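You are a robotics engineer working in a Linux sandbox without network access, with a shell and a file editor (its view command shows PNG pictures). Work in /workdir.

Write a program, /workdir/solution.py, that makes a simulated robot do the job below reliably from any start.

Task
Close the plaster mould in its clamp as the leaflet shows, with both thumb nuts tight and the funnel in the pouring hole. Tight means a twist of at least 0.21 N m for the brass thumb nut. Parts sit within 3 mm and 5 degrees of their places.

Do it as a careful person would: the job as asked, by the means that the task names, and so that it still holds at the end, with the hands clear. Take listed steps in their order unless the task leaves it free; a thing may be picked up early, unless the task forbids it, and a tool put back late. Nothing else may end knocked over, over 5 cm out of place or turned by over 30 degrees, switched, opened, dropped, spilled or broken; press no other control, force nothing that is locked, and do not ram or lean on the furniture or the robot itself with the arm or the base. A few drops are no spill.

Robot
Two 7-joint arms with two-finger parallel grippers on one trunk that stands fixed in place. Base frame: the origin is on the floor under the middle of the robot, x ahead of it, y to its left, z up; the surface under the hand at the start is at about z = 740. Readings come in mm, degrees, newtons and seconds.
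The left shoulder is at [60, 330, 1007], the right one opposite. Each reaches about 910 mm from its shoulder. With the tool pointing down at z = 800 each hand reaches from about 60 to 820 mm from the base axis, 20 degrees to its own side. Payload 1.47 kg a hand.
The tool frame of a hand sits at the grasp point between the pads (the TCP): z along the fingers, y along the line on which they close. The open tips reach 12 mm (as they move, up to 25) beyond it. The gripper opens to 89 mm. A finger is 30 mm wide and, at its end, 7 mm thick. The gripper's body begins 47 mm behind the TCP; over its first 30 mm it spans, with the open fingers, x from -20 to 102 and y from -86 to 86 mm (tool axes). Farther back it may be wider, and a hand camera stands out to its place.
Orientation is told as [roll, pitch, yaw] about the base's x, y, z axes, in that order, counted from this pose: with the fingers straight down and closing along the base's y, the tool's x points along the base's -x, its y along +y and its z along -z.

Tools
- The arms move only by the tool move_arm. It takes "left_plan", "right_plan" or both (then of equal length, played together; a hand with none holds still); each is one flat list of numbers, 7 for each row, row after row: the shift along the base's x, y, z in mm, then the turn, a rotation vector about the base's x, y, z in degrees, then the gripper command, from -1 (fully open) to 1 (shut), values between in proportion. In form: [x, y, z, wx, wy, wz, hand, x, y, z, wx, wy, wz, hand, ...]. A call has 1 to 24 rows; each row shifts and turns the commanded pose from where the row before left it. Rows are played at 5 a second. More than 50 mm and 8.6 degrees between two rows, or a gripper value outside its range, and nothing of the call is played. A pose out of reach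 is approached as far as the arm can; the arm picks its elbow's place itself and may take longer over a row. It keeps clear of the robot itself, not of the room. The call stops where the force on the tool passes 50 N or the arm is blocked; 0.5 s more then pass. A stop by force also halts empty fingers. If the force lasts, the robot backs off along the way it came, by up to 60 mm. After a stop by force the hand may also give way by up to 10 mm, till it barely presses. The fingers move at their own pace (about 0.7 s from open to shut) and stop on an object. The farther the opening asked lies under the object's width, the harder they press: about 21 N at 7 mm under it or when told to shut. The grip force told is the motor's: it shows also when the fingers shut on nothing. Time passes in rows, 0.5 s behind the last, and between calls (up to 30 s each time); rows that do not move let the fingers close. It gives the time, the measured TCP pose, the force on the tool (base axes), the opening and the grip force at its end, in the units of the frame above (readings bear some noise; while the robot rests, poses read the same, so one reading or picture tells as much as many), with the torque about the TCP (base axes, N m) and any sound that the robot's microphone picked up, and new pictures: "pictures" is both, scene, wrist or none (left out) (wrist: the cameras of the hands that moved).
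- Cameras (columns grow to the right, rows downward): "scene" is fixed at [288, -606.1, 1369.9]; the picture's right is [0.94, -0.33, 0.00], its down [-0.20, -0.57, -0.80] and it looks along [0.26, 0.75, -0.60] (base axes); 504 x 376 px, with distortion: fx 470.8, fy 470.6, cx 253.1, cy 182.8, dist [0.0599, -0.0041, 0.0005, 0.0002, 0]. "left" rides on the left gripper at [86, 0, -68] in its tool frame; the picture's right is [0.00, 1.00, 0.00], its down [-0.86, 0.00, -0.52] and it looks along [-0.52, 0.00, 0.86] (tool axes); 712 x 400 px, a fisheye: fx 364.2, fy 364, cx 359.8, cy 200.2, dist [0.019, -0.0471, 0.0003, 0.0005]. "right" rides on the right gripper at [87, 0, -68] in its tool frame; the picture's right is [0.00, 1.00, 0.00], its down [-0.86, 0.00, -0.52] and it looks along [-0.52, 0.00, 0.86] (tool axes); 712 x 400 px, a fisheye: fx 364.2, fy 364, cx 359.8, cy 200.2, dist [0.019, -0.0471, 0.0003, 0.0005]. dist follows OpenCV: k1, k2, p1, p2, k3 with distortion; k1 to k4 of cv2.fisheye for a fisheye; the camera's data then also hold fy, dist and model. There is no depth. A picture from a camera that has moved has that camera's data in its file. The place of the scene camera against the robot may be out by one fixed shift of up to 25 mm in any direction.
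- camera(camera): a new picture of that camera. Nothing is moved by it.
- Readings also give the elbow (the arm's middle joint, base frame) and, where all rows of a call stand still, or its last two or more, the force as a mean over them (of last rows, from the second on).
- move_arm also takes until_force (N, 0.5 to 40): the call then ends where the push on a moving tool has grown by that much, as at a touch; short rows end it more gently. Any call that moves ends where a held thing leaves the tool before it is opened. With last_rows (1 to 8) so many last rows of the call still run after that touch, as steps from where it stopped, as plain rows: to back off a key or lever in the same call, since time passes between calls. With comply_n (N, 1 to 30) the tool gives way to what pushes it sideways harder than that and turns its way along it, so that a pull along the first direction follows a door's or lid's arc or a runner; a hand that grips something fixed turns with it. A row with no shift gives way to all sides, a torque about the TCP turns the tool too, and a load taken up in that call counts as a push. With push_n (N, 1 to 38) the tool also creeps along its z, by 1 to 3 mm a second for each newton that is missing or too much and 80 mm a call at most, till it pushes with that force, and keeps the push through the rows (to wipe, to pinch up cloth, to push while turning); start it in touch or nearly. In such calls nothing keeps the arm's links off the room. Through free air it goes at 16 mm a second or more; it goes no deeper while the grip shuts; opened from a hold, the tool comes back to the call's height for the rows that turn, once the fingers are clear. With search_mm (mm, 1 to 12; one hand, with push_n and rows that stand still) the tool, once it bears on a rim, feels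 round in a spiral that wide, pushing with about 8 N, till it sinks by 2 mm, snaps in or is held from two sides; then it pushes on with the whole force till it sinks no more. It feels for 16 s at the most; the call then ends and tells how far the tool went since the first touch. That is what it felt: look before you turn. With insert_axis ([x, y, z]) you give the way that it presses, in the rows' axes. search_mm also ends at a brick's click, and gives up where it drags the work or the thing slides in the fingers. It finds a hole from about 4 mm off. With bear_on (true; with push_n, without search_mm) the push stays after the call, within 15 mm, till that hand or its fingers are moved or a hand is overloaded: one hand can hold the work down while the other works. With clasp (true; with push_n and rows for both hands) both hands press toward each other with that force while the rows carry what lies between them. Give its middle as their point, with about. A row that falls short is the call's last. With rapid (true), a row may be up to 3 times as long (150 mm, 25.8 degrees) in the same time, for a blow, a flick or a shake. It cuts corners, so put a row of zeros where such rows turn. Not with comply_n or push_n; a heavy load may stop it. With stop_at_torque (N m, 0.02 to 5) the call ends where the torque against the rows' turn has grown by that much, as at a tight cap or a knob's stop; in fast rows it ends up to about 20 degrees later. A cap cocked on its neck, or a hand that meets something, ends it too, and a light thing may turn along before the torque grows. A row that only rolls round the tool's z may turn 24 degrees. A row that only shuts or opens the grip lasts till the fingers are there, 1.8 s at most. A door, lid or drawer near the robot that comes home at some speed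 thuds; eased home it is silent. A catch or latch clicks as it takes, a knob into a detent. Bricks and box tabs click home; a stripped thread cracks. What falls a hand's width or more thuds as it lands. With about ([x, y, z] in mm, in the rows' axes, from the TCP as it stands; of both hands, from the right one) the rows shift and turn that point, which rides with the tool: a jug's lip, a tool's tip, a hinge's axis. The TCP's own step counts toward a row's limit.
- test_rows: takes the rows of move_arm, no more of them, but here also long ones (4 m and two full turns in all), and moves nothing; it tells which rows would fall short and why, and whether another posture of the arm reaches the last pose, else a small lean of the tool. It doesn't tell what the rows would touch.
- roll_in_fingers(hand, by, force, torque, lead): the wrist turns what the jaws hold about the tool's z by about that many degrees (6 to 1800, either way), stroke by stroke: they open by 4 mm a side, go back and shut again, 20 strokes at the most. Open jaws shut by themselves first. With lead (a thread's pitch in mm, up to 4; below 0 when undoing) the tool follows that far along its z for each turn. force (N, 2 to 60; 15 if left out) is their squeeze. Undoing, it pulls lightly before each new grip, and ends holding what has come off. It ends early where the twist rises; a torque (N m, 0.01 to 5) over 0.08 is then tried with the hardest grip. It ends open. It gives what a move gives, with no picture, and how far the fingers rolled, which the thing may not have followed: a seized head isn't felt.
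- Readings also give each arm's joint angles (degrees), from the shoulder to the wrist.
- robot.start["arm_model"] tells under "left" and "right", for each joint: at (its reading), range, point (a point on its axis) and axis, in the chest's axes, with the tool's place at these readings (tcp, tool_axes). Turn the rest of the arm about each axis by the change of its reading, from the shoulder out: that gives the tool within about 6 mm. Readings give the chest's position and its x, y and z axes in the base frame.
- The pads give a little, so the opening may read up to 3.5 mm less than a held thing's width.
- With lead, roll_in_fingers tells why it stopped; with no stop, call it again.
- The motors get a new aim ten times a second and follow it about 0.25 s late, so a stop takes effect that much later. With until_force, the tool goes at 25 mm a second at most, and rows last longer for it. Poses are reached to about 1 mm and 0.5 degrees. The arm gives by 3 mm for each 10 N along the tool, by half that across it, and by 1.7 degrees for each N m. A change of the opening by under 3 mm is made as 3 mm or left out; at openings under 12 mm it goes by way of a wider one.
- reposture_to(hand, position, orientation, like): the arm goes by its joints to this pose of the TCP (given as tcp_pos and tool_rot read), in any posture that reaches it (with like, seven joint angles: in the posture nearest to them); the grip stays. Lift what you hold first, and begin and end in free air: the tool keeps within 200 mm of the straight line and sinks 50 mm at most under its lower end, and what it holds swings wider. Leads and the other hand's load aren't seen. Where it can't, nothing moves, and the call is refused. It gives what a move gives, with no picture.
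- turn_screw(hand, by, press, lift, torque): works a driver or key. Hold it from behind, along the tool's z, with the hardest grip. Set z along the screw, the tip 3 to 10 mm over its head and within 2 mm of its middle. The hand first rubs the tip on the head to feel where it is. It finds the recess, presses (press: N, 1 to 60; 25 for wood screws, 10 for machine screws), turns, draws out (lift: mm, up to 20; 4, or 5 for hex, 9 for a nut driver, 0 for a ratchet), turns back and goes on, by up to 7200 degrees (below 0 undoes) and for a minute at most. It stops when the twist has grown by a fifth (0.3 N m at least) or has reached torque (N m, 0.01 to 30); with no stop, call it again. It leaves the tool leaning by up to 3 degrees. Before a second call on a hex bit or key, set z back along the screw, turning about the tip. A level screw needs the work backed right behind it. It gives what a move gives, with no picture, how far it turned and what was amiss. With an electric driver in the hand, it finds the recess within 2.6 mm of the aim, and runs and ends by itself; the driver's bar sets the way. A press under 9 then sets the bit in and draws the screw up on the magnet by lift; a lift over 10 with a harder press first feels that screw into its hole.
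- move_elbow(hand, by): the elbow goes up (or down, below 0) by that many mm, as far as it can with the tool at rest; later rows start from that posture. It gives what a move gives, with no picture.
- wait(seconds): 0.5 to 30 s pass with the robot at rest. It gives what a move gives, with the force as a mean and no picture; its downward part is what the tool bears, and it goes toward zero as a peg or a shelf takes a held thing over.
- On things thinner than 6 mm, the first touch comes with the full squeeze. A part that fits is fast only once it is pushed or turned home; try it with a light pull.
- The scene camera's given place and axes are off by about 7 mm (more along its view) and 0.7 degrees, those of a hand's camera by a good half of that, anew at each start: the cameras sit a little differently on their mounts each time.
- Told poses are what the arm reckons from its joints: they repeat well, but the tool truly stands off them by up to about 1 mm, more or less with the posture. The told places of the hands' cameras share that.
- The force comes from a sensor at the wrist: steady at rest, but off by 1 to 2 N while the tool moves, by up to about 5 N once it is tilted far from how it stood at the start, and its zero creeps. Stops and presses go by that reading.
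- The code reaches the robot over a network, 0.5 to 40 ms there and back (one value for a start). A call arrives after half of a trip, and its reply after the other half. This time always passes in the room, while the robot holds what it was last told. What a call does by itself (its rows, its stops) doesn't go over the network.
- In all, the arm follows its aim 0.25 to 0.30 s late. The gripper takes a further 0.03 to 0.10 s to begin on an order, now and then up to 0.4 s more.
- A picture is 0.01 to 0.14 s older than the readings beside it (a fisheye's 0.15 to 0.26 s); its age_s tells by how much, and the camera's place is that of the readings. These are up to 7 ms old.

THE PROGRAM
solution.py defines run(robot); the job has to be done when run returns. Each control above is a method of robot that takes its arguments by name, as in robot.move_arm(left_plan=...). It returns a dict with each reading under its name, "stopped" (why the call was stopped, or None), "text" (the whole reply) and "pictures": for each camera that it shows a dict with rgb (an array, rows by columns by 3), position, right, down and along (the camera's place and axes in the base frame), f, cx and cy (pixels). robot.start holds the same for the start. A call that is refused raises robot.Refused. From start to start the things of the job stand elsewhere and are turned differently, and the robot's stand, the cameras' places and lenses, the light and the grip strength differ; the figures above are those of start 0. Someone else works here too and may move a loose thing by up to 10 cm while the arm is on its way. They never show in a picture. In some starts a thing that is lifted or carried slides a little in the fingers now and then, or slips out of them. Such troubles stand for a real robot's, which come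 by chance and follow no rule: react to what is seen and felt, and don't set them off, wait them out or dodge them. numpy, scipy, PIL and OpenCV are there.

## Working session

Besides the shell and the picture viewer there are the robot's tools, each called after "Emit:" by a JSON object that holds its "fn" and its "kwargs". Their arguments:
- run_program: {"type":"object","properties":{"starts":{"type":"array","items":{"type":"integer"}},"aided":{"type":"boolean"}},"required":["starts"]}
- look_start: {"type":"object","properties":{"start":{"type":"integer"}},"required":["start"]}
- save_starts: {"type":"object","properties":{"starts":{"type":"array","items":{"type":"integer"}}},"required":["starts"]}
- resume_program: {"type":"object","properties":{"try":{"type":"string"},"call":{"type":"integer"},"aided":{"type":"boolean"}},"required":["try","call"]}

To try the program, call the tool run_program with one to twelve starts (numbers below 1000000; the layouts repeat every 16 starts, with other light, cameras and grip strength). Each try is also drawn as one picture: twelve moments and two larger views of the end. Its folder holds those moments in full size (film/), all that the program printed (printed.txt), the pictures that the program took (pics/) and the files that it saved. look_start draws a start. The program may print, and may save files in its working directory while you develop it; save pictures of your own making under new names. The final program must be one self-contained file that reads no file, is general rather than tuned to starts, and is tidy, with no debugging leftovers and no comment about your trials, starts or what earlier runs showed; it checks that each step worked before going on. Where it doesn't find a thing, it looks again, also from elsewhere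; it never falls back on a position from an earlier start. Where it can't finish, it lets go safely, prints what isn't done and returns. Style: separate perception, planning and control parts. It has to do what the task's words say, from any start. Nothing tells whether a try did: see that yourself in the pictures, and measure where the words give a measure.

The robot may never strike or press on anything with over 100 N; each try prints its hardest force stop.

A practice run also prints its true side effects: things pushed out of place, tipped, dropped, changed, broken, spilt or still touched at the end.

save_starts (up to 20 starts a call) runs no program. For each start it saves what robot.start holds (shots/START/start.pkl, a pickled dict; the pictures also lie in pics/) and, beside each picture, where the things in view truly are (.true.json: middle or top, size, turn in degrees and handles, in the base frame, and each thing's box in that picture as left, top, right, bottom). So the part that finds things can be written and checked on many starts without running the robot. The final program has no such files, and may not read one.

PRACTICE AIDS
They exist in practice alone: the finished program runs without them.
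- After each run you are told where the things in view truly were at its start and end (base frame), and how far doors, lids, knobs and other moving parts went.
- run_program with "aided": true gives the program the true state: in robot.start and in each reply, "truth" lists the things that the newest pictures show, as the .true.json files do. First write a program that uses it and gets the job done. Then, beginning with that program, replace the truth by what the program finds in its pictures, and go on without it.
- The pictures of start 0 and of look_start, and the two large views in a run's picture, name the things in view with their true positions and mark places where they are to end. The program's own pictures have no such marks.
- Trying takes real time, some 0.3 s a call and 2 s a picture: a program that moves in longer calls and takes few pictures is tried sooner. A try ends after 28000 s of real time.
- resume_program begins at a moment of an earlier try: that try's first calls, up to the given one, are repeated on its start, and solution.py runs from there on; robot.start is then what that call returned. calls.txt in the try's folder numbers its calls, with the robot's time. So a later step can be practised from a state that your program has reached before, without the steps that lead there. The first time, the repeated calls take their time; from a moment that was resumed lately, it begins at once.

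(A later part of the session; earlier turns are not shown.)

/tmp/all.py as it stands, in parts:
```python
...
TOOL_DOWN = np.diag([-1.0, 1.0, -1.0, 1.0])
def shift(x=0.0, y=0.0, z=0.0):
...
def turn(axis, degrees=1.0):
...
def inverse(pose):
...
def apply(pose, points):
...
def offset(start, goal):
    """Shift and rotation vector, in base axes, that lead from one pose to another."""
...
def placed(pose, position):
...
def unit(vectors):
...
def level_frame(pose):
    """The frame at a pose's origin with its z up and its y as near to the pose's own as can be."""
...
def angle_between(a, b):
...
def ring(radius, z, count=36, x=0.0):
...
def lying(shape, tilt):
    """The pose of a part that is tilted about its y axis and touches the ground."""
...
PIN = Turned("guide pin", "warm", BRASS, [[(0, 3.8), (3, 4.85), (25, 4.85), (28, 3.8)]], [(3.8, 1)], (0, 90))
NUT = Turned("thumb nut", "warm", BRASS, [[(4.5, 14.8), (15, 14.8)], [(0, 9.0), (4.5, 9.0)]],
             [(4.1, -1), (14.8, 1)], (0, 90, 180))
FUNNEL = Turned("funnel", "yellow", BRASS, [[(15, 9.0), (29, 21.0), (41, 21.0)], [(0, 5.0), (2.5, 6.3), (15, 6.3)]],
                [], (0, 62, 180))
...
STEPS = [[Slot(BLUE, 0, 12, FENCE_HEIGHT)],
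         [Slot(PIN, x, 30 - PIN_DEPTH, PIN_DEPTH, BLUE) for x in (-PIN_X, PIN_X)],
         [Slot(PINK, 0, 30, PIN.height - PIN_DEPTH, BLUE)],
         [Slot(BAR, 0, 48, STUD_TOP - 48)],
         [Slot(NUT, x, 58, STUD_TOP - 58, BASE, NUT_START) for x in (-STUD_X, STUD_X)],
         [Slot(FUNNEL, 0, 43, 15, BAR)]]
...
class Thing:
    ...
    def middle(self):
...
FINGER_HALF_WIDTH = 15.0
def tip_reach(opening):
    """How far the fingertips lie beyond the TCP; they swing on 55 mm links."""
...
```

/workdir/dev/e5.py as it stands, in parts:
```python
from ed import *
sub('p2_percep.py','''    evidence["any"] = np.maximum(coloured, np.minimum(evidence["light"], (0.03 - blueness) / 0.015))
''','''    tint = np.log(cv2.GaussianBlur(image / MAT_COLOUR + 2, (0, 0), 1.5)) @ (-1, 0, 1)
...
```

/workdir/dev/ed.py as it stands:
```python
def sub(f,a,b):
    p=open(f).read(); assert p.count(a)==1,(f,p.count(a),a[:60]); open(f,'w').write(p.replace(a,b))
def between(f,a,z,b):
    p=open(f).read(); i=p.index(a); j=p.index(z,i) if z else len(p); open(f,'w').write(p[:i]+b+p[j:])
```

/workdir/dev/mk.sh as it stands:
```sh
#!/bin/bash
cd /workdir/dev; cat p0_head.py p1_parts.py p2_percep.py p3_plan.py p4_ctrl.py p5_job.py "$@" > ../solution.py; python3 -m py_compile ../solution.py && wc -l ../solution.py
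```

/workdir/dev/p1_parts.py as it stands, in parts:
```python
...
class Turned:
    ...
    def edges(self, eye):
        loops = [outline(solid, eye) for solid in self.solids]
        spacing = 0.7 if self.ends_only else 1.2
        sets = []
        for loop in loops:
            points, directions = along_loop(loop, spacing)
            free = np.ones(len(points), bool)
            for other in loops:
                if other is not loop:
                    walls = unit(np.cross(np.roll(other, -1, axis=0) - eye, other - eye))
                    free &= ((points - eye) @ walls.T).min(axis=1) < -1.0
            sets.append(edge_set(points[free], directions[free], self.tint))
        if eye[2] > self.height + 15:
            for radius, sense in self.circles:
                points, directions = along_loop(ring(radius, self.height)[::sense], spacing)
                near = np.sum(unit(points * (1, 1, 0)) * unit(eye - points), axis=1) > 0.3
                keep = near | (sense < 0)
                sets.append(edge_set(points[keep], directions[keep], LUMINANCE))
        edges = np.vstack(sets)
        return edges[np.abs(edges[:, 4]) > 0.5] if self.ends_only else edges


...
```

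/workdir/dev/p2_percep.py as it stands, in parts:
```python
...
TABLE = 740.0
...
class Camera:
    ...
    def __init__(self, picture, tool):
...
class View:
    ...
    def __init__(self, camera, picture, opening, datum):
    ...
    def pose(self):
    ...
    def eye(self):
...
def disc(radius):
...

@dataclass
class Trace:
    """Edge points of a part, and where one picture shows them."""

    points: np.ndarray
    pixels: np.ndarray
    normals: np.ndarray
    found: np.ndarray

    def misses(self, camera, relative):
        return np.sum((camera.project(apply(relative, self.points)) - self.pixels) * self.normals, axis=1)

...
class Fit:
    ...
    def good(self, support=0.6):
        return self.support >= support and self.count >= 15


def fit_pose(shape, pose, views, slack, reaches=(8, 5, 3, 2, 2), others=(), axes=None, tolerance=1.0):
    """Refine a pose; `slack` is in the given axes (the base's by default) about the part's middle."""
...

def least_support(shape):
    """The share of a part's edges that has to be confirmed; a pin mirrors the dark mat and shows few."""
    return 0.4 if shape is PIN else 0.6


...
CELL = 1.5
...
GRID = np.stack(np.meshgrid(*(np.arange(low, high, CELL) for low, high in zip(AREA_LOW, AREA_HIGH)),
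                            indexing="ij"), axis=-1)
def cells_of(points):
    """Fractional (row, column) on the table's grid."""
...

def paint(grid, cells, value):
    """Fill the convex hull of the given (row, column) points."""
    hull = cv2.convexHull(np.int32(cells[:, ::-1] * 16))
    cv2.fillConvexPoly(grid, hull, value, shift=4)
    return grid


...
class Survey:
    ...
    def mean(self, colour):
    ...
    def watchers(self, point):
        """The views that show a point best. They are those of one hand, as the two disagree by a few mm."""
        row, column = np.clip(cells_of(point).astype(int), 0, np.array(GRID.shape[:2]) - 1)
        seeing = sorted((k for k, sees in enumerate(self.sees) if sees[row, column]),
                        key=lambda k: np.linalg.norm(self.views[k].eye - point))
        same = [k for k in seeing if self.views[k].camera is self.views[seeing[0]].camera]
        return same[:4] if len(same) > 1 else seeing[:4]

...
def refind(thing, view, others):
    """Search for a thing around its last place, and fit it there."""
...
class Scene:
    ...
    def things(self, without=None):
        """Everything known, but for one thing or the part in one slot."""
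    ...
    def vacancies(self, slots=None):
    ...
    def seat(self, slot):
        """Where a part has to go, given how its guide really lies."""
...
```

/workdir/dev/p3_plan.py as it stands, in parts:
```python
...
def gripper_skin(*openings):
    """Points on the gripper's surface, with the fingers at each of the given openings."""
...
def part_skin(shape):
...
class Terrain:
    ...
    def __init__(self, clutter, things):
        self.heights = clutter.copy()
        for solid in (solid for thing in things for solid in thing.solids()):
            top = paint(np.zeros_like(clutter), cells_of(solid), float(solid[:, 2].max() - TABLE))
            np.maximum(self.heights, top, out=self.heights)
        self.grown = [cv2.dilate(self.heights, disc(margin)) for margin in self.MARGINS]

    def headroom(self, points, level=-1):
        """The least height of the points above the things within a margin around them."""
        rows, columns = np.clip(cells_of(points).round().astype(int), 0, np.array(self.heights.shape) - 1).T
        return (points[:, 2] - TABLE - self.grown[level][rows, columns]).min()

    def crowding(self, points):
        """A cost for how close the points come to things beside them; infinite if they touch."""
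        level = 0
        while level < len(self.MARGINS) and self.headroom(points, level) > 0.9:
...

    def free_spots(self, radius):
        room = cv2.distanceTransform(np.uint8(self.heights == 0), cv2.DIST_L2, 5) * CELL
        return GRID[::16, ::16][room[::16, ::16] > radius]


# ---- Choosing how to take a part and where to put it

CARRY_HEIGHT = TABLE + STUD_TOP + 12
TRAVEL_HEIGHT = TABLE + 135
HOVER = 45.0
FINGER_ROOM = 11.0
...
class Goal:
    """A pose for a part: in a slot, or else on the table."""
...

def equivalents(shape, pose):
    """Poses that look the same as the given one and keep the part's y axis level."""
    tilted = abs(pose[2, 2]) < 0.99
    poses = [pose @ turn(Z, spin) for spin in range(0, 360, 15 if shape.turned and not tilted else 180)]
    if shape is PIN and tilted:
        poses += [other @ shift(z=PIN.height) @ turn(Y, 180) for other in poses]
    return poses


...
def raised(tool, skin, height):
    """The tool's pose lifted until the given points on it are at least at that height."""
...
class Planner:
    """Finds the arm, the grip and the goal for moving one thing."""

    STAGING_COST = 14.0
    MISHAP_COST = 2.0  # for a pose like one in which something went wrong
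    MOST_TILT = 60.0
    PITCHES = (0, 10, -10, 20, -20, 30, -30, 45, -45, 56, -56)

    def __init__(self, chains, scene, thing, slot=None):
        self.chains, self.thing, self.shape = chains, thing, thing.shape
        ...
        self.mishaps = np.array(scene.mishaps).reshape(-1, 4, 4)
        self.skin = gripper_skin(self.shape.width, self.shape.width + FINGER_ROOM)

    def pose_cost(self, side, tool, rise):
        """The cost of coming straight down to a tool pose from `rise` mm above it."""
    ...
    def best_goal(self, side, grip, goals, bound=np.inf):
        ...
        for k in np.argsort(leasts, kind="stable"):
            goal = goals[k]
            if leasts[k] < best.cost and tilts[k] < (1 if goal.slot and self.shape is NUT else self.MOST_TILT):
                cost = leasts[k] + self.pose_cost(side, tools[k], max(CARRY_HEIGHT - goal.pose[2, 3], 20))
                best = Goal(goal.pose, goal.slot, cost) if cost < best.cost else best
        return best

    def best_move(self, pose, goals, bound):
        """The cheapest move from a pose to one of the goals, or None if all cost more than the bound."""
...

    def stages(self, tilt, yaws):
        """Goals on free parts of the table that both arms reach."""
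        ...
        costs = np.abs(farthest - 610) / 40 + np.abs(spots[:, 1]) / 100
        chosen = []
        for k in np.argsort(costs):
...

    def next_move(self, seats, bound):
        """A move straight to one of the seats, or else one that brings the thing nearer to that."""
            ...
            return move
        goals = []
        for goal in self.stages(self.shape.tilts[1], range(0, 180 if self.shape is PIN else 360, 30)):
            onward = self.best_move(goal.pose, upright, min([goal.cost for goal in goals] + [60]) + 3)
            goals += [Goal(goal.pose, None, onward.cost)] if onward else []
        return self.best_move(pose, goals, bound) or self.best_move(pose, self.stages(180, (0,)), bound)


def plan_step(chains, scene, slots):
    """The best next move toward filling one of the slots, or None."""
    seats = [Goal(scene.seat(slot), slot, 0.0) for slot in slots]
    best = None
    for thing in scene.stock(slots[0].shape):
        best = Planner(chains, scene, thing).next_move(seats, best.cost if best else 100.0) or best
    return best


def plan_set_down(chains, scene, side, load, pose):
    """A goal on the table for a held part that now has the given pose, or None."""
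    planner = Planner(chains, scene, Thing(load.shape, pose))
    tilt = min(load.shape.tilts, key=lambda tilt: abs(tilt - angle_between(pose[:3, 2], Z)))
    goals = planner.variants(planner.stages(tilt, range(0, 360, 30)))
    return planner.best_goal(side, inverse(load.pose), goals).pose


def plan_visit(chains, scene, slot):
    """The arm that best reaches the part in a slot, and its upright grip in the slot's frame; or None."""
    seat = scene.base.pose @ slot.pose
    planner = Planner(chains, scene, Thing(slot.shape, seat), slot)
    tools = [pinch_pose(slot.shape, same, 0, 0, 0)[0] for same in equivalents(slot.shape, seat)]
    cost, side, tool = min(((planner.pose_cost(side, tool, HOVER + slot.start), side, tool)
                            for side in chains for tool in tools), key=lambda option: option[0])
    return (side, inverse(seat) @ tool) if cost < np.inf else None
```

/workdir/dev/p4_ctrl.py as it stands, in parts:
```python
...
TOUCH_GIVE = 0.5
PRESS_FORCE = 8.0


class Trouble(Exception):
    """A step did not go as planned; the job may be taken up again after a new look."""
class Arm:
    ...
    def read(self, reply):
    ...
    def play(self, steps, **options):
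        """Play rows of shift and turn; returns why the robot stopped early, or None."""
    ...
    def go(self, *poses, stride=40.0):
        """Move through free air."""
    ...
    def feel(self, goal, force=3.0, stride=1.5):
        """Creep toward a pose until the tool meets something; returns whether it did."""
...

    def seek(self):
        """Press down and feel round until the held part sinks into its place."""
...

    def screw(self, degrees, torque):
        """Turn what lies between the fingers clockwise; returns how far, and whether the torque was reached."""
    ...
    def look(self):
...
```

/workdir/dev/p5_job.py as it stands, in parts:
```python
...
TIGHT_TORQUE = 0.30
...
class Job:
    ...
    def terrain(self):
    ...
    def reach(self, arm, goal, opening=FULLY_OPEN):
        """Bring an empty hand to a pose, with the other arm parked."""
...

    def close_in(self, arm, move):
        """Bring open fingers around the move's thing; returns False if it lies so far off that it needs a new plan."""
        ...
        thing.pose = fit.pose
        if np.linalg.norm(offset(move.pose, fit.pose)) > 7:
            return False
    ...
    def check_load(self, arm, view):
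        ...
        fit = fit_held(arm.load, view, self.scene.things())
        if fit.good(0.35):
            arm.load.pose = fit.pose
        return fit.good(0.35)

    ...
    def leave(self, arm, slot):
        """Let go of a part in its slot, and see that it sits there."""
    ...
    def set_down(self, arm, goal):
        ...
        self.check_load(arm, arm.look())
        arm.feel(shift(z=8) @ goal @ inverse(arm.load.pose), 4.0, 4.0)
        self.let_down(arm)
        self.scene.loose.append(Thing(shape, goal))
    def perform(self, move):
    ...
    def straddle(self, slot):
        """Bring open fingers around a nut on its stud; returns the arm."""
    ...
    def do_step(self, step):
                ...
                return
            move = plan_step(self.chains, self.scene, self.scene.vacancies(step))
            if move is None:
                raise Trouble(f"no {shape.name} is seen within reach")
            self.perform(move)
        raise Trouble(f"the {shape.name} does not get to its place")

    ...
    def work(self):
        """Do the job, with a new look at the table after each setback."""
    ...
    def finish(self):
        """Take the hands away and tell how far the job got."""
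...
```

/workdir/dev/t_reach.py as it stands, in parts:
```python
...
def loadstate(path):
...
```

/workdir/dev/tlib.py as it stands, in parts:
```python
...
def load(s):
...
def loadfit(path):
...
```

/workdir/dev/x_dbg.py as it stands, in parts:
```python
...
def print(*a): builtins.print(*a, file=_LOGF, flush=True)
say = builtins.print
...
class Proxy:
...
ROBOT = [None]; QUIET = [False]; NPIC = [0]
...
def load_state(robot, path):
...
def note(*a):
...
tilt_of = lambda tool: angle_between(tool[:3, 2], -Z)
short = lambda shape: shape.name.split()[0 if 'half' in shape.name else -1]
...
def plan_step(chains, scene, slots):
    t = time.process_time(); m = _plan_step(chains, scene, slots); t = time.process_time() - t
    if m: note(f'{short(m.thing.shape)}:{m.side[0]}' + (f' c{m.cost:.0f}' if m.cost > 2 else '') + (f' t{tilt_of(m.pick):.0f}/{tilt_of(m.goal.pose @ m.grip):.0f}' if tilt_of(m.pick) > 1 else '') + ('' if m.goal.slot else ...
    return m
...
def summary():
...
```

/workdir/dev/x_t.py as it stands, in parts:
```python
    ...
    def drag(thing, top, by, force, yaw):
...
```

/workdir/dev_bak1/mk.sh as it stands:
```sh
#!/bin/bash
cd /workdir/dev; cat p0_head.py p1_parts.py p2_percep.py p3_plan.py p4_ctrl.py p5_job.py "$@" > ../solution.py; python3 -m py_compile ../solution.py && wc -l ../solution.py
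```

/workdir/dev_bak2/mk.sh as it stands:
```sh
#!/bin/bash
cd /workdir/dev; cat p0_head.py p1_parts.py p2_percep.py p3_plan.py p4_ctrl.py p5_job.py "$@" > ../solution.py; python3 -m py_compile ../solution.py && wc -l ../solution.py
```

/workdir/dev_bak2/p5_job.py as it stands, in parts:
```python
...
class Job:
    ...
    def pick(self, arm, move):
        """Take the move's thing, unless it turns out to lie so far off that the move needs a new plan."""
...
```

```bash
cd /workdir/dev; cat > e6.py <<'E'
from ed import *
# perception: fewer edge points are enough for a held part
sub('p2_percep.py','''        return self.support >= support and self.count >= 15''','''        return self.support >= support and self.count >= 10''')
sub('p5_job.py','''        if fit.good(0.35):
            arm.load.pose = fit.pose
        return fit.good(0.35)''','''        if fit.good(0.3):
            arm.load.pose = fit.pose
        return fit.good(0.3)''')
# planning
sub('p3_plan.py','''        self.grown = [cv2.dilate(self.heights, disc(margin)) for margin in self.MARGINS]

    def headroom(self, points, level=-1):
        """The least height of the points above the things within a margin around them."""
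        rows, columns = np.clip(cells_of(points).round().astype(int), 0, np.array(self.heights.shape) - 1).T
        return (points[:, 2] - TABLE - self.grown[level][rows, columns]).min()
''','''        self.grown = [cv2.dilate(self.heights, disc(margin)) for margin in self.MARGINS]

    def headroom(self, points, level=-1):
        """The least height of the points above the things within a margin around them."""
        return (points[:, 2] - TABLE - self.grown[level][index_of(points)]).min()

    def room(self, height=0.0):
        """For each cell, how far it is to the nearest thing that stands higher than that."""
        return cv2.distanceTransform(np.uint8(self.heights <= height), cv2.DIST_L2, 5) * CELL
''')
between('p3_plan.py','''
    def free_spots(self, radius):''','''

# ---- Choosing how''','')
sub('p2_percep.py','''def paint(grid, cells, value):''','''def index_of(points):
    """The nearest cells on the table's grid, as an index into it."""
    return tuple(np.clip(cells_of(points).round().astype(int), 0, np.array(GRID.shape[:2]) - 1).T)


def paint(grid, cells, value):''')
sub('p2_percep.py','''        row, column = np.clip(cells_of(point).astype(int), 0, np.array(GRID.shape[:2]) - 1)
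        seeing = sorted((k for k, sees in enumerate(self.sees) if sees[row, column]),''','''        seeing = sorted((k for k, sees in enumerate(self.sees) if sees[index_of(point)]),''')
sub('p3_plan.py','''def equivalents(shape, pose):''','''@dataclass
class Slide:
    """Sliding a thing along under shut fingertips, which begin at `tool`."""

    side: str
    thing: Thing
    tool: np.ndarray
    by: np.ndarray


def equivalents(shape, pose):''')
sub('p3_plan.py','''    MOST_TILT = 60.0
''','''    MOST_TILT = 60.0
    NUT_DROP = 12.0  # how far a nut may fall when slanted fingers cannot set it right down
''')
sub('p3_plan.py','''    def __init__(self, chains, scene, thing, slot=None):''','''    def __init__(self, chains, scene, thing, slot=None, openings=None):''')
sub('p3_plan.py','''        self.skin = gripper_skin(self.shape.width, self.shape.width + FINGER_ROOM)
''','''        self.skin = gripper_skin(*openings or (self.shape.width, self.shape.width + FINGER_ROOM))
''')
between('p3_plan.py','''            goal = goals[k]
''','''        return best

    def best_move''','''            goal, tool = goals[k], tools[k]
            if leasts[k] < best.cost and tilts[k] < (1 if goal.slot and self.shape is NUT else self.MOST_TILT):
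                drop = raised(tool, self.skin, TABLE + 1.5)[2, 3] - tool[2, 3] if self.shape is NUT else 0.0
                drop, rise = min(drop, self.NUT_DROP), max(CARRY_HEIGHT - goal.pose[2, 3], 20)
                cost = leasts[k] + drop / 2 + self.pose_cost(side, shift(z=drop) @ tool, rise)
                best = Goal(goal.pose, goal.slot, cost) if cost < best.cost else best
''')
between('p3_plan.py','''    def stages(self, tilt, yaws):''','''        chosen = []''','''    def remoteness(self, spots):
        """A cost for spots that are not in easy reach of both arms."""
        farthest = np.max([np.linalg.norm(spots - chain.shoulder[:2], axis=-1) for chain in self.chains.values()], axis=0)
        return np.abs(farthest - 610) / 40 + np.abs(spots[..., 1]) / 100

    def stages(self, tilt, yaws):
        """Goals on free parts of the table that both arms reach."""
        spots = GRID[::16, ::16][self.terrain.room()[::16, ::16] > self.shape.length / 2 + 32]
        spots = spots[spots[:, 0] > 350]
        costs = self.remoteness(spots)
''')
between('p3_plan.py','''        goals = []
        for goal in self.stages(self.shape.tilts[1]''','''def plan_set_down''','''        goals = []
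        for goal in self.stages(90, range(0, 180 if self.shape is PIN else 360, 30)):
            onward = self.best_move(goal.pose, upright, min([goal.cost for goal in goals] + [60]) + 3)
            goals += [Goal(goal.pose, None, onward.cost)] if onward else []
        return self.best_move(pose, goals, bound)

    def ways_out(self, outline_points):
        """Shifts that bring the thing into free room or nearer to the arms, the best first."""
        room = self.terrain.room(outline_points[:, 2].min() - TABLE + 1)
        ways = []
        for direction, length in itertools.product(ring(1.0, 0.0, 12), (20, 40, 60)):
            gaps = np.array([room[index_of(outline_points + direction * gone)] for gone in range(0, length + 1, 5)])
            brushes = np.sum(gaps < 2.5, axis=1)
            if brushes.max() <= brushes[0]:
                end = (self.thing.middle() + direction * length)[:2]
                ways.append((4 * self.remoteness(end) + length / 20 - min(gaps[-1].min(), 30), direction * length))
        return [by for _, by in sorted(ways, key=lambda way: way[0])]

    def best_slide(self):
        """A slide for a thing that cannot be gripped where it is, or None."""
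        if self.shape in (PIN, FUNNEL) and self.thing.pose[2, 2] > 0.99:
            return None
        points = apply(self.thing.pose, part_skin(self.shape))
        top = points[points[:, 2] > points[:, 2].max() - 1].mean(axis=0)
        touches = []
        for side, yaw, pitch in itertools.product(self.chains, range(0, 360, 30), (0, 30)):
            tool = turn(Z, yaw) @ turn(Y, pitch) @ TOOL_DOWN
            tool = placed(tool, top - apply(tool, (-FINGER_HALF_WIDTH * (pitch > 0), 0, tip_reach(0))))
            touches.append((pitch / 7 + self.pose_cost(side, tool, HOVER), side, tool))
        touches = sorted((touch for touch in touches if touch[0] < np.inf), key=lambda touch: touch[0])
        for by, (_, side, tool) in itertools.product(self.ways_out(points), touches):
            if all(self.pose_cost(side, shift(*share * by) @ tool, HOVER) < np.inf for share in (0.3, 0.6, 1)):
                return Slide(side, self.thing, tool, by)
        return None


def plan_step(chains, scene, slots):
    """The best next move toward filling one of the slots, else a slide that may make one possible, or None."""
    seats = [Goal(scene.seat(slot), slot, 0.0) for slot in slots]
    stock, best = scene.stock(slots[0].shape), None
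    for thing in stock:
        best = Planner(chains, scene, thing).next_move(seats, best.cost if best else 100.0) or best
    for thing in stock:
        best = best or Planner(chains, scene, thing, openings=(0.0,)).best_slide()
    return best


''')
# control
sub('p4_ctrl.py','''    def seek(self):''','''    def drag(self, by):
        """Move sideways while pressing lightly on what lies under the fingertips."""
        rows = int(np.linalg.norm(by) / 4)
        stopped = self.play([np.r_[by / rows, 0, 0, 0]] * rows, push_n=DRAG_FORCE, insert_axis=[0, 0, -1])
        self.aim = self.pose
        if stopped:
            raise Trouble(f"the {self.side} arm was {stopped}")

    def seek(self):''')
sub('p4_ctrl.py','''PRESS_FORCE = 8.0
''','''PRESS_FORCE = 8.0
DRAG_FORCE = 5.0
''')
between('p5_job.py','''    def close_in(self, arm, move):''','''        if np.linalg.norm(offset(move.pose, fit.pose)) > 7:''','''    def spot(self, arm, thing):
        """Find a thing anew under the hand; returns the view."""
        view = arm.look()
        fit = refind(thing, view, self.scene.things(thing))
        if not fit.good(least_support(thing.shape)):
            raise Trouble(f"the {thing.shape.name} is not where it was")
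        thing.pose = fit.pose
        return view

    def slide(self, plan):
        """Slide a thing along the table with shut fingertips on its top."""
        arm, thing = self.arms[plan.side], plan.thing
        in_part = inverse(thing.pose) @ plan.tool
        self.reach(arm, shift(z=HOVER) @ plan.tool, 0)
        self.spot(arm, thing)
        arm.go(shift(z=HOVER) @ thing.pose @ in_part)
        if not arm.feel(shift(z=-0.7 * thing.shape.height) @ thing.pose @ in_part, 3.0, 3.0):
            raise Trouble(f"the {thing.shape.name} is not under the fingers")
        arm.drag(plan.by)
        arm.go(shift(z=HOVER) @ arm.aim, stride=10.0)
        thing.pose = shift(*plan.by) @ thing.pose
        self.spot(arm, thing)

    def close_in(self, arm, move):
        """Bring open fingers around the move's thing; returns False if it lies so far off that it needs a new plan."""
        thing, shape = move.thing, move.thing.shape
        thing.pose, in_part = move.pose, inverse(move.pose) @ move.pick
        others = self.scene.things(thing)
        self.reach(arm, shift(z=CARRY_HEIGHT - TABLE) @ move.pick, shape.width + FINGER_ROOM)
        above = self.spot(arm, thing)
''')
sub('p5_job.py','offset(move.pose, fit.pose)) > 7','offset(move.pose, thing.pose)) > 7')
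sub('p5_job.py','''        arm.feel(shift(z=8) @ goal @ inverse(arm.load.pose), 4.0, 4.0)
''','''        tool = raised(goal @ inverse(arm.load.pose), gripper_skin(shape.width), TABLE)
        arm.feel(shift(z=8) @ tool, 4.0, 4.0)
''')
sub('p5_job.py','''            move = plan_step(self.chains, self.scene, self.scene.vacancies(step))
            if move is None:
                raise Trouble(f"no {shape.name} is seen within reach")
            self.perform(move)
''','''            plan = plan_step(self.chains, self.scene, self.scene.vacancies(step))
            if plan is None:
                raise Trouble(f"no {shape.name} is seen within reach")
            if isinstance(plan, Slide):
                self.slide(plan)
            else:
                self.perform(plan)
''')
sub('x_dbg.py',"    if m: note(","    if isinstance(m, Slide): note(f'{short(m.thing.shape)}:{m.side[0]} SLIDE {m.by.round()} t{tilt_of(m.tool):.0f} {t:.0f}s')\n    elif m: note(")
E
python3 e6.py; cat > t_p2.py <<'E'
__name__='x'
exec(open('t_reach.py').read())
def show(m):
    if m is None: return 'None'
    if isinstance(m,Slide): return f'SLIDE {m.side} {m.by.round()} tilt {angle_between(m.tool[:3,2],-Z):.0f}'
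    return f'{m.side} c{m.cost:.0f} t{angle_between(m.pick[:3,2],-Z):.0f}/{angle_between((m.goal.pose@m.grip)[:3,2],-Z):.0f} '+('seat' if m.goal.slot else f'stage {m.goal.pose[:2,3].round()} up {m.goal.pose[2,2]:.1f}')
def chainplan(ch,sc,step,n=6):
    out=[]
    for k in range(n):
        t=time.time(); m=plan_step(ch,sc,sc.vacancies(step)); out.append(show(m)+f' {time.time()-t:.0f}s')
        if m is None: return False,out
        if isinstance(m,Slide): m.thing.pose=shift(*m.by)@m.thing.pose
        elif m.goal.slot: return True,out
        else:
            m.thing.pose=m.goal.pose
            if m.thing.shape is FUNNEL and abs(m.goal.pose[2,2])<0.1: m.thing.pose=placed(level_frame(m.goal.pose),np.r_[m.goal.pose[:2,3],TABLE])@lying(FUNNEL,62)
    return False,out
if sys.argv[0]=='t_p2.py':
    st,sc,ch=loadstate('../runs/025_start124/state364.pkl'); print(chainplan(ch,sc,STEPS[3]))
    st,sc,ch=loadstate('../runs/025_start117/state479.pkl'); print(chainplan(ch,sc,STEPS[4]))
    for yaw in (0,60,130,200):
        for tilt in (62,180):
            st,sc,ch=loadstate('../runs/025_start117/state479.pkl')
            f=sc.stock(FUNNEL)[0]; f.pose=shift(450,-200+yaw,TABLE)@turn(Z,yaw)@lying(FUNNEL,tilt); sc.loose=[f]
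            print(yaw,tilt,chainplan(ch,sc,STEPS[5]))
E
python3 t_p2.py
```

```text
(True, ['SLIDE right [-30.  52.   0.] tilt 0 0s', 'right c0 t0/0 seat 0s'])
(True, ['left c50 t56/34 stage [480.  24.] up 0.0 24s', 'right c34 t56/34 stage [528. -72.] up 1.0 1s', 'right c0 t0/0 seat 0s'])
0 62 (True, ['right c9 t30/32 seat 0s'])
0 180 (True, ['right c43 t56/34 stage [528. -72.] up 0.0 15s', 'right c9 t30/32 seat 1s'])
60 62 (True, ['right c9 t30/32 seat 1s'])
60 180 (True, ['right c42 t56/34 stage [528. -72.] up 0.0 14s', 'right c9 t30/32 seat 1s'])
130 62 (True, ['right c9 t10/52 seat 0s'])
130 180 (True, ['right c42 t56/34 stage [528. -72.] up 0.0 15s', 'right c9 t30/32 seat 1s'])
200 62 (True, ['right c9 t10/52 seat 0s'])
200 180 (True, ['right c42 t56/34 stage [528. -72.] up 0.0 15s', 'right c9 t30/32 seat 1s'])
```

```bash
cd /workdir/dev; cat > res.sh <<'E'
#!/bin/bash
# res.sh RUN STATE [extra files]
cd /workdir/dev; cat > x_res.py <<F

def run(robot):
    ROBOT[0] = robot = Proxy(robot)
    job, _ = load_state(robot, '/workdir/runs/$1/state$2.pkl')
    try: job.work(); job.finish()
    finally: summary()
F
shift; shift; ./mk.sh x_dbg.py x_res.py "$@"
E
chmod +x res.sh; ./res.sh 025_start117 479
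```

```text
1921 ../solution.py
```

Emit:
{"fn": "resume_program", "kwargs": {"try": "025_start117", "call": 479}}

```text
start 117: the program ran to its end; ended at 1442 s after 501 calls; force stops 0; side effects: none; picture: runs/028_start117/film.png
truly, at the start (base frame, mm): mould clamp base middle [619.0, -11.0, 774.0], turned -60.0 degrees; blue mould half middle [395.0, 80.0, 749.0], turned -142.0 degrees; pink mould half middle [550.0, -239.0, 749.0], turned 39.0 degrees; clamp bar middle [769.0, -290.0, 745.0], turned 144.0 degrees; brass guide pin middle [608.0, 110.0, 754.0], turned 128.0 degrees; brass guide pin middle [771.0, -70.0, 754.0], turned 45.0 degrees; small yellow funnel middle [531.0, 220.0, 754.0], turned -151.0 degrees; brass thumb nut middle [674.0, 230.0, 747.0], turned -151.0 degrees; brass thumb nut middle [762.0, 48.0, 747.0], turned 59.0 degrees; pin holder middle [589.0, 248.0, 750.0], turned -83.0 degrees
truly, at the end (base frame, mm): mould clamp base middle [619.0, -11.0, 774.0], turned -60.0 degrees; blue mould half middle [619.0, -11.0, 761.0], turned 120.0 degrees; pink mould half middle [620.0, -10.0, 779.0], turned -60.0 degrees; clamp bar middle [619.0, -11.0, 793.0], turned 120.0 degrees; small yellow funnel middle [531.0, 220.0, 754.0], turned -151.0 degrees; brass thumb nut middle [587.0, 45.0, 806.0], turned 13.0 degrees; brass thumb nut middle [481.0, 33.0, 754.0], turned 29.0 degrees; short upright panel middle [582.0, -465.0, 778.0], turned -90.0 degrees; pin holder middle [589.0, 248.0, 750.0], turned -83.0 degrees; short upright panel middle [624.0, -465.0, 778.0], turned -90.0 degrees; short upright panel middle [666.0, -465.0, 778.0], turned -90.0 degrees; panel holder middle [645.0, -465.0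, 748.0], turned -90.0 degrees
survey True missing [] | nut:l c50 t56/34 STAGE[480.  24.] up0.0 24s | nut:r c34 t56/34 STAGE[528. -72.] up1.0 | !! the thumb nut is not where it was | survey True missing [] | nut:r c36 t56/34 STAGE[528. -72.] up1.0 | !! the thumb nut is not where it was | survey True missing [] | nut:r c38 t56/34 STAGE[528. -72.] up1.0 | !! the thumb nut is not where it was | survey True missing [] | nut:r c40 t56/34 STAGE[528. -72.] up1.0 | !! the thumb nut is not where it was | survey True missing [] | nut:r c42 t56/34 STAGE[528. -72.] up1.0 | !! the thumb nut is not where it was | survey True missing [] | nut:r c44 t56/34 STAGE[528. -72.] up1.0 | !! the thumb nut is not where it was | survey True missing [] | nut:r c46 t56/34 STAGE[528. -72.] up1.0 | !! the thumb nut is not where it was | survey True missing [] | nut:r c48 t56/34 STAGE[528. -72.] up1.0 | !! the thumb nut is not where it was | survey True missing [] | nut:r c50 t56/34 STAGE[528. -72.] up1.0 | !! the thumb nut is not where it was
```

```bash
cd /workdir/dev; grep -v '^       [a-z]' ../runs/028_start117/log.txt | head -32; grep 'thumb nut \[' ../runs/028_start117/log.txt; python3 mont.py ../runs/028_start117 440 3 f002 f003 f005 f006 f008 f010
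```

```text
   [527] f001_base rest d=[-0.37 -0.29  0.33 -0.   -0.   -0.03] s=0.96 n=613
[527] survey True missing []
STATE 527
[527] nut:l c50 t56/34 STAGE[480.  24.] up0.0 24s
   [533] f002_nut rest d=[-0.17 -0.43  0.    0.    0.    0.  ] s=1.00 n=94
   settle (0.6 0.7 0.8 0.4)(-0.2 -0.8 -0.6 0.2)
   feel False [-0.56 -0.29 -0.33 -0.14 -0.05  0.03] [ 0.4 -0.1  0.5]
   [538] f003_nut rest d=[ 0.46 -0.1   1.06  0.    0.    0.  ] s=1.00 n=94
   [538] f004_nut rest d=[ 0.33 -0.05  1.14  0.    0.    0.  ] s=1.00 n=188
   settle (0.6 0.1 0.3 0.2)(0.1 -0.6 -0.4 0.4)
   [543] f005_nut hand d=[-0.21 -0.06 -0.    0.01  0.02 -0.01] s=1.00 n=88
   [548] f006_nut hand d=[-0.05  0.   -0.04  0.    0.    0.  ] s=0.93 n=82
   feel False [-0.24  0.69  0.13 -0.15  0.02 -0.14] [ 0.2 -0.3 -0.2]
   feel False [ 0.06  0.29  0.53 -0.15  0.02 -0.14] [ 0.1 -0.2 -0.1]
STATE 552
[552] nut:r c34 t56/34 STAGE[528. -72.] up1.0
   [560] f007_nut rest d=[ 0.24  0.61  0.    0.    0.   -4.34] s=0.47 n=72
[560] !! the thumb nut is not where it was
Setback: the thumb nut is not where it was.
   [606] f008_base rest d=[ 1.75  0.9   0.45  0.   -0.    0.39] s=0.99 n=664
[606] survey True missing []
STATE 606
[606] nut:r c36 t56/34 STAGE[528. -72.] up1.0
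   [612] f009_nut rest d=[0.45 0.5  0.   0.   0.   5.74] s=0.45 n=69
[612] !! the thumb nut is not where it was
Setback: the thumb nut is not where it was.
   [658] f010_base rest d=[-1.19 -1.06 -1.2  -0.    0.   -0.3 ] s=0.94 n=558
[658] survey True missing []
STATE 658
[658] nut:r c38 t56/34 STAGE[528. -72.] up1.0
   [664] f011_nut rest d=[-0.64  0.47  0.    0.   -0.   -3.93] s=0.44 n=68
[664] !! the thumb nut is not where it was
       thumb nut [504.5  95.  747.5] yaw 180 up -1.00
       thumb nut [477.8  32.2 754.8] yaw 118 up 0.00
       thumb nut [478.6  32.1 754.8] yaw 119 up 0.00
       thumb nut [478.1  31.9 754.8] yaw 115 up 0.00
       thumb nut [477.8  32.  754.8] yaw 119 up 0.00
       thumb nut [478.2  32.3 754.8] yaw 120 up 0.00
       thumb nut [477.9  32.2 754.8] yaw 115 up 0.00
       thumb nut [478.   31.8 754.8] yaw 115 up 0.00
       thumb nut [478.3  32.2 754.8] yaw 119 up 0.00
```

View /tmp/m.png

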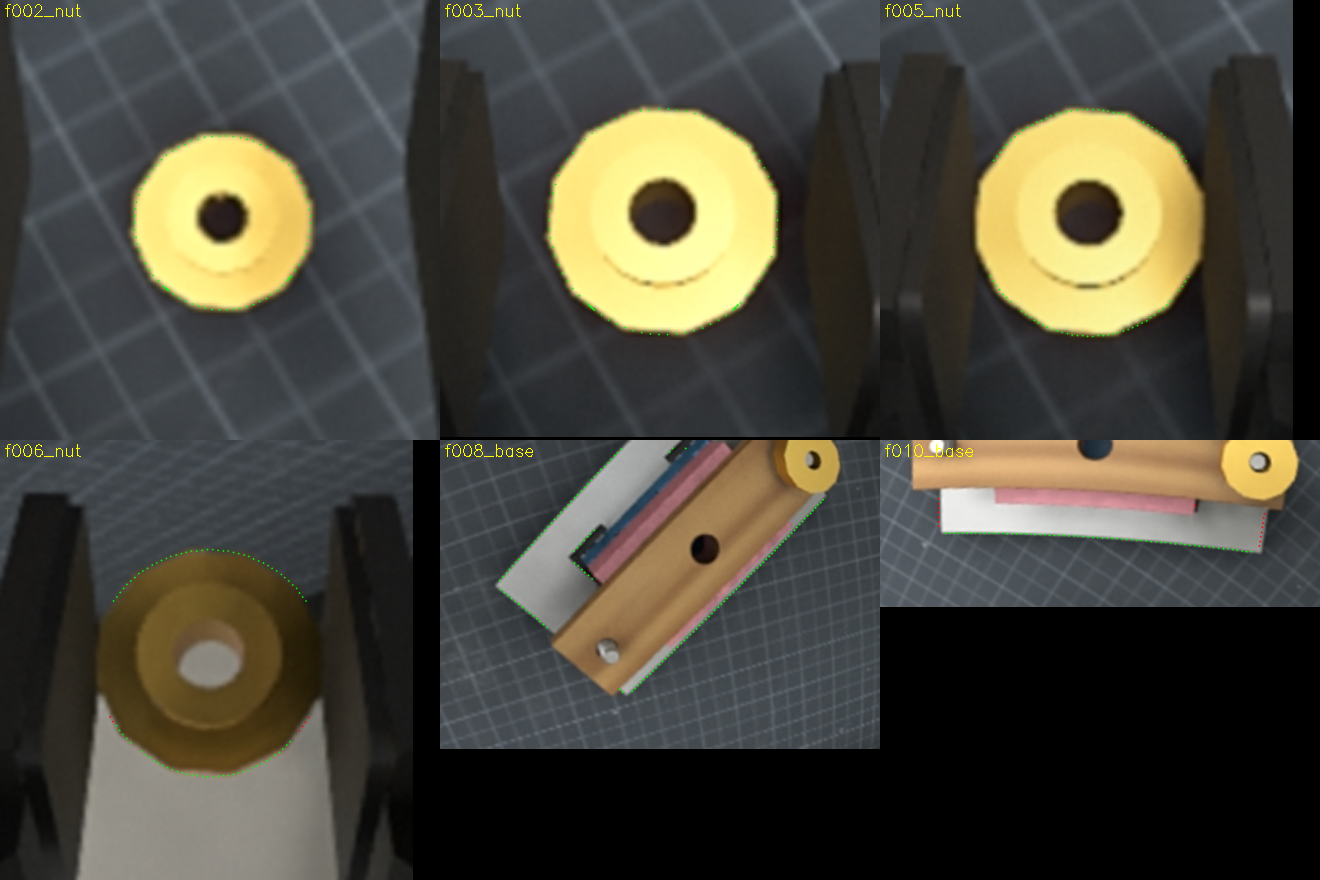

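```bash
cd /workdir/dev; python3 mont.py ../runs/028_start117 440 3 f007 f009 f011
```

```text
(no output)
```

View /tmp/m.png

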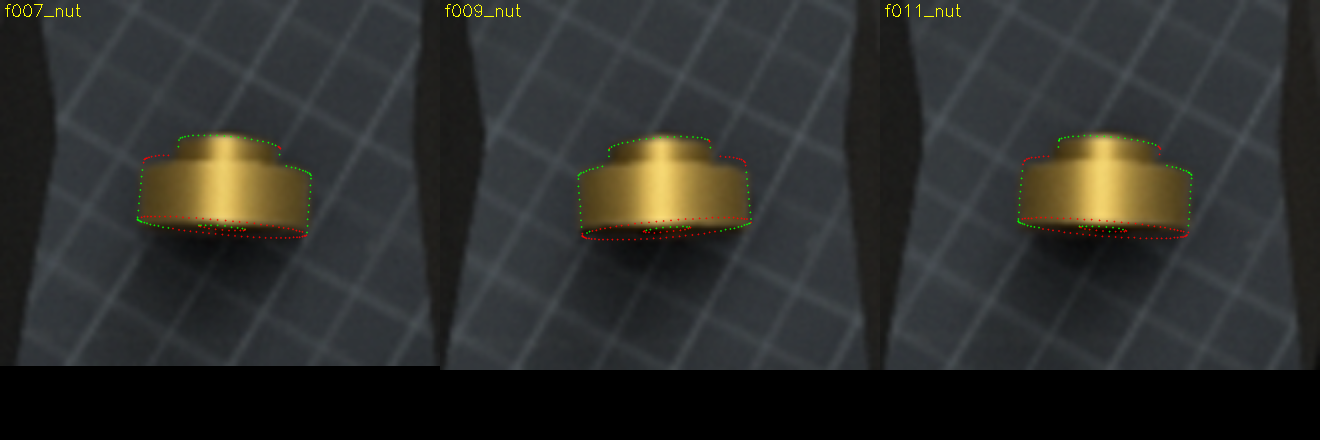

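```bash
cd /workdir/dev; python3 - <<'E'
from ed import *
sub('p1_parts.py','if eye[2] > self.height + 15:','if unit(eye - self.height * Z)[2] > 0.35:')
sub('p2_percep.py','''def least_support(shape):
    """The share of a part's edges that has to be confirmed; a pin mirrors the dark mat and shows few."""
    return 0.4 if shape is PIN else 0.6
''','''def least_support(thing):
    """The share of a thing's edges that has to be confirmed; brass sides mirror the dark mat and show few."""
    return 0.4 if thing.shape is PIN or abs(thing.pose[2, 2]) < 0.99 else 0.6
''')
p=open('p5_job.py').read().replace('least_support(shape)','least_support(thing)').replace('least_support(thing.shape)','least_support(thing)'); open('p5_job.py','w').write(p)
E
cat > t_f.py <<'E'
exec(open('tlib.py').read())
import glob
for k in sys.argv[2:]:
    d=loadfit(glob.glob(f'../runs/{sys.argv[1]}/{k}*.pkl')[0])
    f=fit_pose(d['shape'],d['pose'],[d['v']],d['slack'],d['reaches'],d['others'],d['axes'],1.5); print(k,offset(d['pose'],f.pose),f.support,f.count)
E
python3 t_f.py 028_start117 f007 f009 f011; ./res.sh 028_start117 552
```

```text
f007 [-0.27  0.42  0.    0.    0.   -4.09] 0.5882352941176471 60
f009 [-0.1   0.64  0.   -0.    0.   -0.86] 0.6601941747572816 68
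f011 [-1.09  0.3   0.   -0.   -0.   -3.71] 0.5533980582524272 57
1921 ../solution.py
```

Emit:
{"fn": "resume_program", "kwargs": {"try": "028_start117", "call": 552}}

```text
start 117: the program ran to its end; ended at 1409 s after 271 calls; force stops 0; side effects: none; picture: runs/029_start117/film.png
truly, at the start (base frame, mm): mould clamp base middle [619.0, -11.0, 774.0], turned -60.0 degrees; blue mould half middle [395.0, 80.0, 749.0], turned -142.0 degrees; pink mould half middle [550.0, -239.0, 749.0], turned 39.0 degrees; clamp bar middle [769.0, -290.0, 745.0], turned 144.0 degrees; brass guide pin middle [608.0, 110.0, 754.0], turned 128.0 degrees; brass guide pin middle [771.0, -70.0, 754.0], turned 45.0 degrees; small yellow funnel middle [531.0, 220.0, 754.0], turned -151.0 degrees; brass thumb nut middle [674.0, 230.0, 747.0], turned -151.0 degrees; brass thumb nut middle [762.0, 48.0, 747.0], turned 59.0 degrees; pin holder middle [589.0, 248.0, 750.0], turned -83.0 degrees
truly, at the end (base frame, mm): mould clamp base middle [619.0, -11.0, 774.0], turned -60.0 degrees; blue mould half middle [619.0, -11.0, 761.0], turned 120.0 degrees; pink mould half middle [620.0, -11.0, 779.0], turned -60.0 degrees; clamp bar middle [619.0, -11.0, 793.0], turned 120.0 degrees; small yellow funnel middle [619.0, -10.0, 803.0], turned -90.0 degrees; brass thumb nut middle [587.0, 44.0, 805.0], turned 136.0 degrees; brass thumb nut middle [651.0, -66.0, 805.0], turned 138.0 degrees; short upright panel middle [582.0, -465.0, 778.0], turned -90.0 degrees; pin holder middle [589.0, 248.0, 750.0], turned -83.0 degrees; short upright panel middle [624.0, -465.0, 778.0], turned -90.0 degrees; short upright panel middle [666.0, -465.0, 778.0],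 turned -90.0 degrees; panel holder middle [645.0, -465.0, 748.0], turned -90.0 degrees
survey True missing [] | nut:r c34 t56/34 STAGE[528. -72.] up1.0 | !! the right arm was stopped in row 6 (right hand): the held thing left the tool; the commanded pose is now the measured one | survey True missing [] | nut:r c37 t56/34 STAGE[528. -72.] up1.0 | nut:r | screw 1080 | screw 900 | screw 246T | screw 163T | screw 45T | screw 1T | funnel:l c9 t10/52
```

```bash
cd /workdir/dev; ls ../runs/025_start126/state*; cat > x_t.py <<'E'
def run(robot):
    ROBOT[0] = robot = Proxy(robot)
    job, _ = load_state(robot, '/workdir/runs/025_start126/state369.pkl')
    for slot in list(STEPS[4][::-1]) * 3:
        arm = job.straddle(slot)
        def tr():
            r = robot.camera(camera=arm.side)
            return [(t['centre'], t.get('turn', t)) for t in r['truth'] if 'nut' in t['name']]
        a = tr()
        rolled, tight = arm.screw(720, TIGHT_TORQUE)
        rep = arm.reply
        say(arm.side, rolled, rep['stopped'], {k: v for k, v in rep.items() if not k.startswith(('left', 'right', 'chest', 'text', 'truth', 'stopped', 'pictures'))}, a, tr())
        job.leave(arm, slot)
E
./mk.sh x_dbg.py x_t.py
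```

```text
../runs/025_start126/state109.pkl
../runs/025_start126/state142.pkl
../runs/025_start126/state174.pkl
../runs/025_start126/state207.pkl
../runs/025_start126/state243.pkl
../runs/025_start126/state278.pkl
../runs/025_start126/state313.pkl
../runs/025_start126/state336.pkl
../runs/025_start126/state369.pkl
../runs/025_start126/state383.pkl
../runs/025_start126/state403.pkl
../runs/025_start126/state423.pkl
../runs/025_start126/state441.pkl
../runs/025_start126/state458.pkl
../runs/025_start126/state478.pkl
../runs/025_start126/state511.pkl
1928 ../solution.py
```

Emit:
{"fn": "resume_program", "kwargs": {"try": "025_start126", "call": 369, "aided": true}}

```text
start 126: the program ran to its end; ended at 981 s after 119 calls; force stops 0; side effects: none; picture: runs/030_start126/film.png
truly, at the start (base frame, mm): mould clamp base middle [613.0, -26.0, 774.0], turned -91.0 degrees; blue mould half middle [492.0, 167.0, 749.0], turned 169.0 degrees; pink mould half middle [522.0, -174.0, 749.0], turned 13.0 degrees; clamp bar middle [661.0, -248.0, 745.0], turned 120.0 degrees; brass guide pin middle [566.0, 218.0, 754.0], turned -55.0 degrees; brass guide pin middle [732.0, 174.0, 754.0], turned 124.0 degrees; small yellow funnel middle [496.0, 55.0, 760.0], turned -174.0 degrees; brass thumb nut middle [695.0, -113.0, 747.0], turned 177.0 degrees; brass thumb nut middle [737.0, 65.0, 747.0], turned 27.0 degrees; pin holder middle [635.0, 155.0, 750.0], turned -90.0 degrees; short upright panel middle [532.0, -515.0, 778.0], turned -90.0 degrees; short upright panel middle [574.0, -515.0, 778.0], turned -90.0 degrees
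truly, at the end (base frame, mm): mould clamp base middle [612.0, -27.0, 774.0], turned -91.0 degrees; blue mould half middle [613.0, -27.0, 761.0], turned 89.0 degrees; pink mould half middle [613.0, -27.0, 779.0], turned 89.0 degrees; clamp bar middle [613.0, -26.0, 793.0], turned -91.0 degrees; small yellow funnel middle [496.0, 55.0, 760.0], turned -174.0 degrees; brass thumb nut middle [611.0, -91.0, 805.0], turned -172.0 degrees; brass thumb nut middle [614.0, 37.0, 805.0], turned -8.0 degrees; mould leaflet middle [877.0, -73.0, 873.0], turned -89.0 degrees; pin holder middle [635.0, 155.0, 750.0], turned -90.0 degrees
ntre': [614.0, 38.0, 805.0], 'size': [30.0, 30.0, 15.0], 'yaw': -8.0, 'tilt': 0, 'foot_top_z': [798.0, 813.0]})]
right 44.0 the twist at the wrist rose to the torque asked for {'clock': 862.3, 'fingers rolled': 44.0, 'strokes': 2} [([612.0, -90.0, 805.0], {'name': 'brass thumb nut', 'centre': [612.0, -90.0, 805.0], 'size': [30.0, 30.0, 15.0], 'yaw': -157.0, 'tilt': 0, 'foot_top_z': [798.0, 813.0]}), ([614.0, 38.0, 805.0], {'name': 'brass thumb nut', 'centre': [614.0, 38.0, 805.0], 'size': [30.0, 30.0, 15.0], 'yaw': -8.0, 'tilt': 0, 'foot_top_z': [798.0, 813.0]})] [([612.0, -90.0, 805.0], {'name': 'brass thumb nut', 'centre': [612.0, -90.0, 805.0], 'size': [30.0, 30.0, 15.0], 'yaw': -167.0, 'tilt': 0, 'foot_top_z': [798.0, 813.0]}), ([614.0, 38.0, 805.0], {'name': 'brass thumb nut', 'centre': [614.0, 38.0, 805.0], 'size': [30.0, 30.0, 15.0], 'yaw': -8.0, 'tilt': 0, 'foot_top_z': [798.0, 813.0]})]
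left 1.0 the twist at the wrist rose to the torque asked for {'clock': 894.0, 'fingers rolled': 1.0, 'strokes': 2} [([612.0, -90.0, 805.0], {'name': 'brass thumb nut', 'centre': [612.0, -90.0, 805.0], 'size': [30.0, 30.0, 15.0], 'yaw': -167.0, 'tilt': 0, 'foot_top_z': [798.0, 813.0]}), ([614.0, 38.0, 805.0], {'name': 'brass thumb nut', 'centre': [614.0, 38.0, 805.0], 'size': [30.0, 30.0, 15.0], 'yaw': -8.0, 'tilt': 0, 'foot_top_z': [798.0, 813.0]})] [([612.0, -90.0, 805.0], {'name': 'brass thumb nut', 'centre': [612.0, -90.0, 805.0], 'size': [30.0, 30.0, 15.0], 'yaw': -167.0, 'tilt': 0, 'foot_top_z': [798.0, 813.0]}), ([614.0, 38.0, 805.0], {'name': 'brass thumb nut', 'centre': [614.0, 38.0, 805.0], 'size': [30.0, 30.0, 15.0], 'yaw': -8.0, 'tilt': 0, 'foot_top_z': [798.0, 813.0]})]
right 559.0 the twist at the wrist rose to the torque asked for {'clock': 975.6, 'fingers rolled': 559.0, 'strokes': 7} [([612.0, -90.0, 805.0], {'name': 'brass thumb nut', 'centre': [612.0, -90.0, 805.0], 'size': [30.0, 30.0, 15.0], 'yaw': -167.0, 'tilt': 0, 'foot_top_z': [798.0, 813.0]}), ([614.0, 38.0, 805.0], {'name': 'brass thumb nut', 'centre': [614.0, 38.0, 805.0], 'size': [30.0, 30.0, 15.0], 'yaw': -8.0, 'tilt': 0, 'foot_top_z': [798.0, 813.0]})] [([611.0, -91.0, 805.0], {'name': 'brass thumb nut', 'centre': [611.0, -91.0, 805.0], 'size': [30.0, 30.0, 15.0], 'yaw': -172.0, 'tilt': 0, 'foot_top_z': [798.0, 813.0]}), ([614.0, 37.0, 805.0], {'name': 'brass thumb nut', 'centre': [614.0, 37.0, 805.0], 'size': [30.0, 30.0, 15.0], 'yaw': -8.0, 'tilt': 0, 'foot_top_z': [798.0, 813.0]})]
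```

```bash
cd /workdir/dev; python3 - <<'E'
import re
for l in open('../runs/030_start126/printed.txt'):
    print(l[:130].split('[(')[0], re.findall(r"'yaw': (-?[\d.]+)", l))
E
grep -B3 screw ../runs/030_start126/log.txt | grep -v 'f0' | cut -c1-120
```

```text
left 211.0 the twist at the wrist rose to the torque asked for {'clock': 744.9, 'fingers rolled': 211.0, 'strokes': 4}  ['15.0', '-143.0', '15.0', '-8.0']
right 193.0 the twist at the wrist rose to the torque asked for {'clock': 792.1, 'fingers rolled': 193.0, 'strokes': 4}  ['15.0', '-8.0', '-157.0', '-8.0']
left 1.0 the twist at the wrist rose to the torque asked for {'clock': 824.9, 'fingers rolled': 1.0, 'strokes': 2}  ['-157.0', '-8.0', '-157.0', '-8.0']
right 44.0 the twist at the wrist rose to the torque asked for {'clock': 862.3, 'fingers rolled': 44.0, 'strokes': 2}  ['-157.0', '-8.0', '-167.0', '-8.0']
left 1.0 the twist at the wrist rose to the torque asked for {'clock': 894.0, 'fingers rolled': 1.0, 'strokes': 2}  ['-167.0', '-8.0', '-167.0', '-8.0']
right 559.0 the twist at the wrist rose to the torque asked for {'clock': 975.6, 'fingers rolled': 559.0, 'strokes': 7}  ['-167.0', '-8.0', '-172.0', '-8.0']
   settle (0.1 0.1 0.1 0.1)
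   feel False [ 0.27  0.25 -0.29  0.05  0.09 -0.05] [0.1 0.3 0.5]
   settle 
[379] screw 211T
--
   settle (1.1 -0.9 0.1 0.2)(-0.3 -0.2 -0.4 0.5)
   feel False [-0.17  0.15 -0.52  0.16 -0.48 -0.07] [-0.9 -0.5 -0.3]
   settle (-0.3 0.2 -0.7 0.3)
[400] screw 193T
--
   settle (-0.0 -0.6 -0.0 0.3)
   feel False [-0.13 -0.12 -0.41 -0.26  0.15  0.03] [0.3 0.2 0.3]
   settle 
[419] screw 1T
--
   settle (0.5 -0.2 0.3 0.4)
   feel False [ 0.42  0.29  0.42  0.11 -0.4   0.08] [-0.4  0.  -0.1]
   settle (-0.5 -0.3 -0.9 0.3)(-0.4 -0.3 0.2 0.3)(0.0 -0.0 0.1 0.6)
[441] screw 44T
--
   settle (0.3 -0.0 -0.1 0.5)
   feel False [-0.27 -0.23 -0.42  0.12 -0.19  0.39] [0.5 0.6 0.8]
   settle 
[460] screw 1T
--
   settle (-0.3 -0.6 -0.6 0.3)
   feel False [ 0.06  0.09 -0.86  0.15 -0.26  0.02] [-0.5 -0.1 -0.2]
   settle (-0.0 -0.2 0.2 0.3)
[480] screw 559T
```

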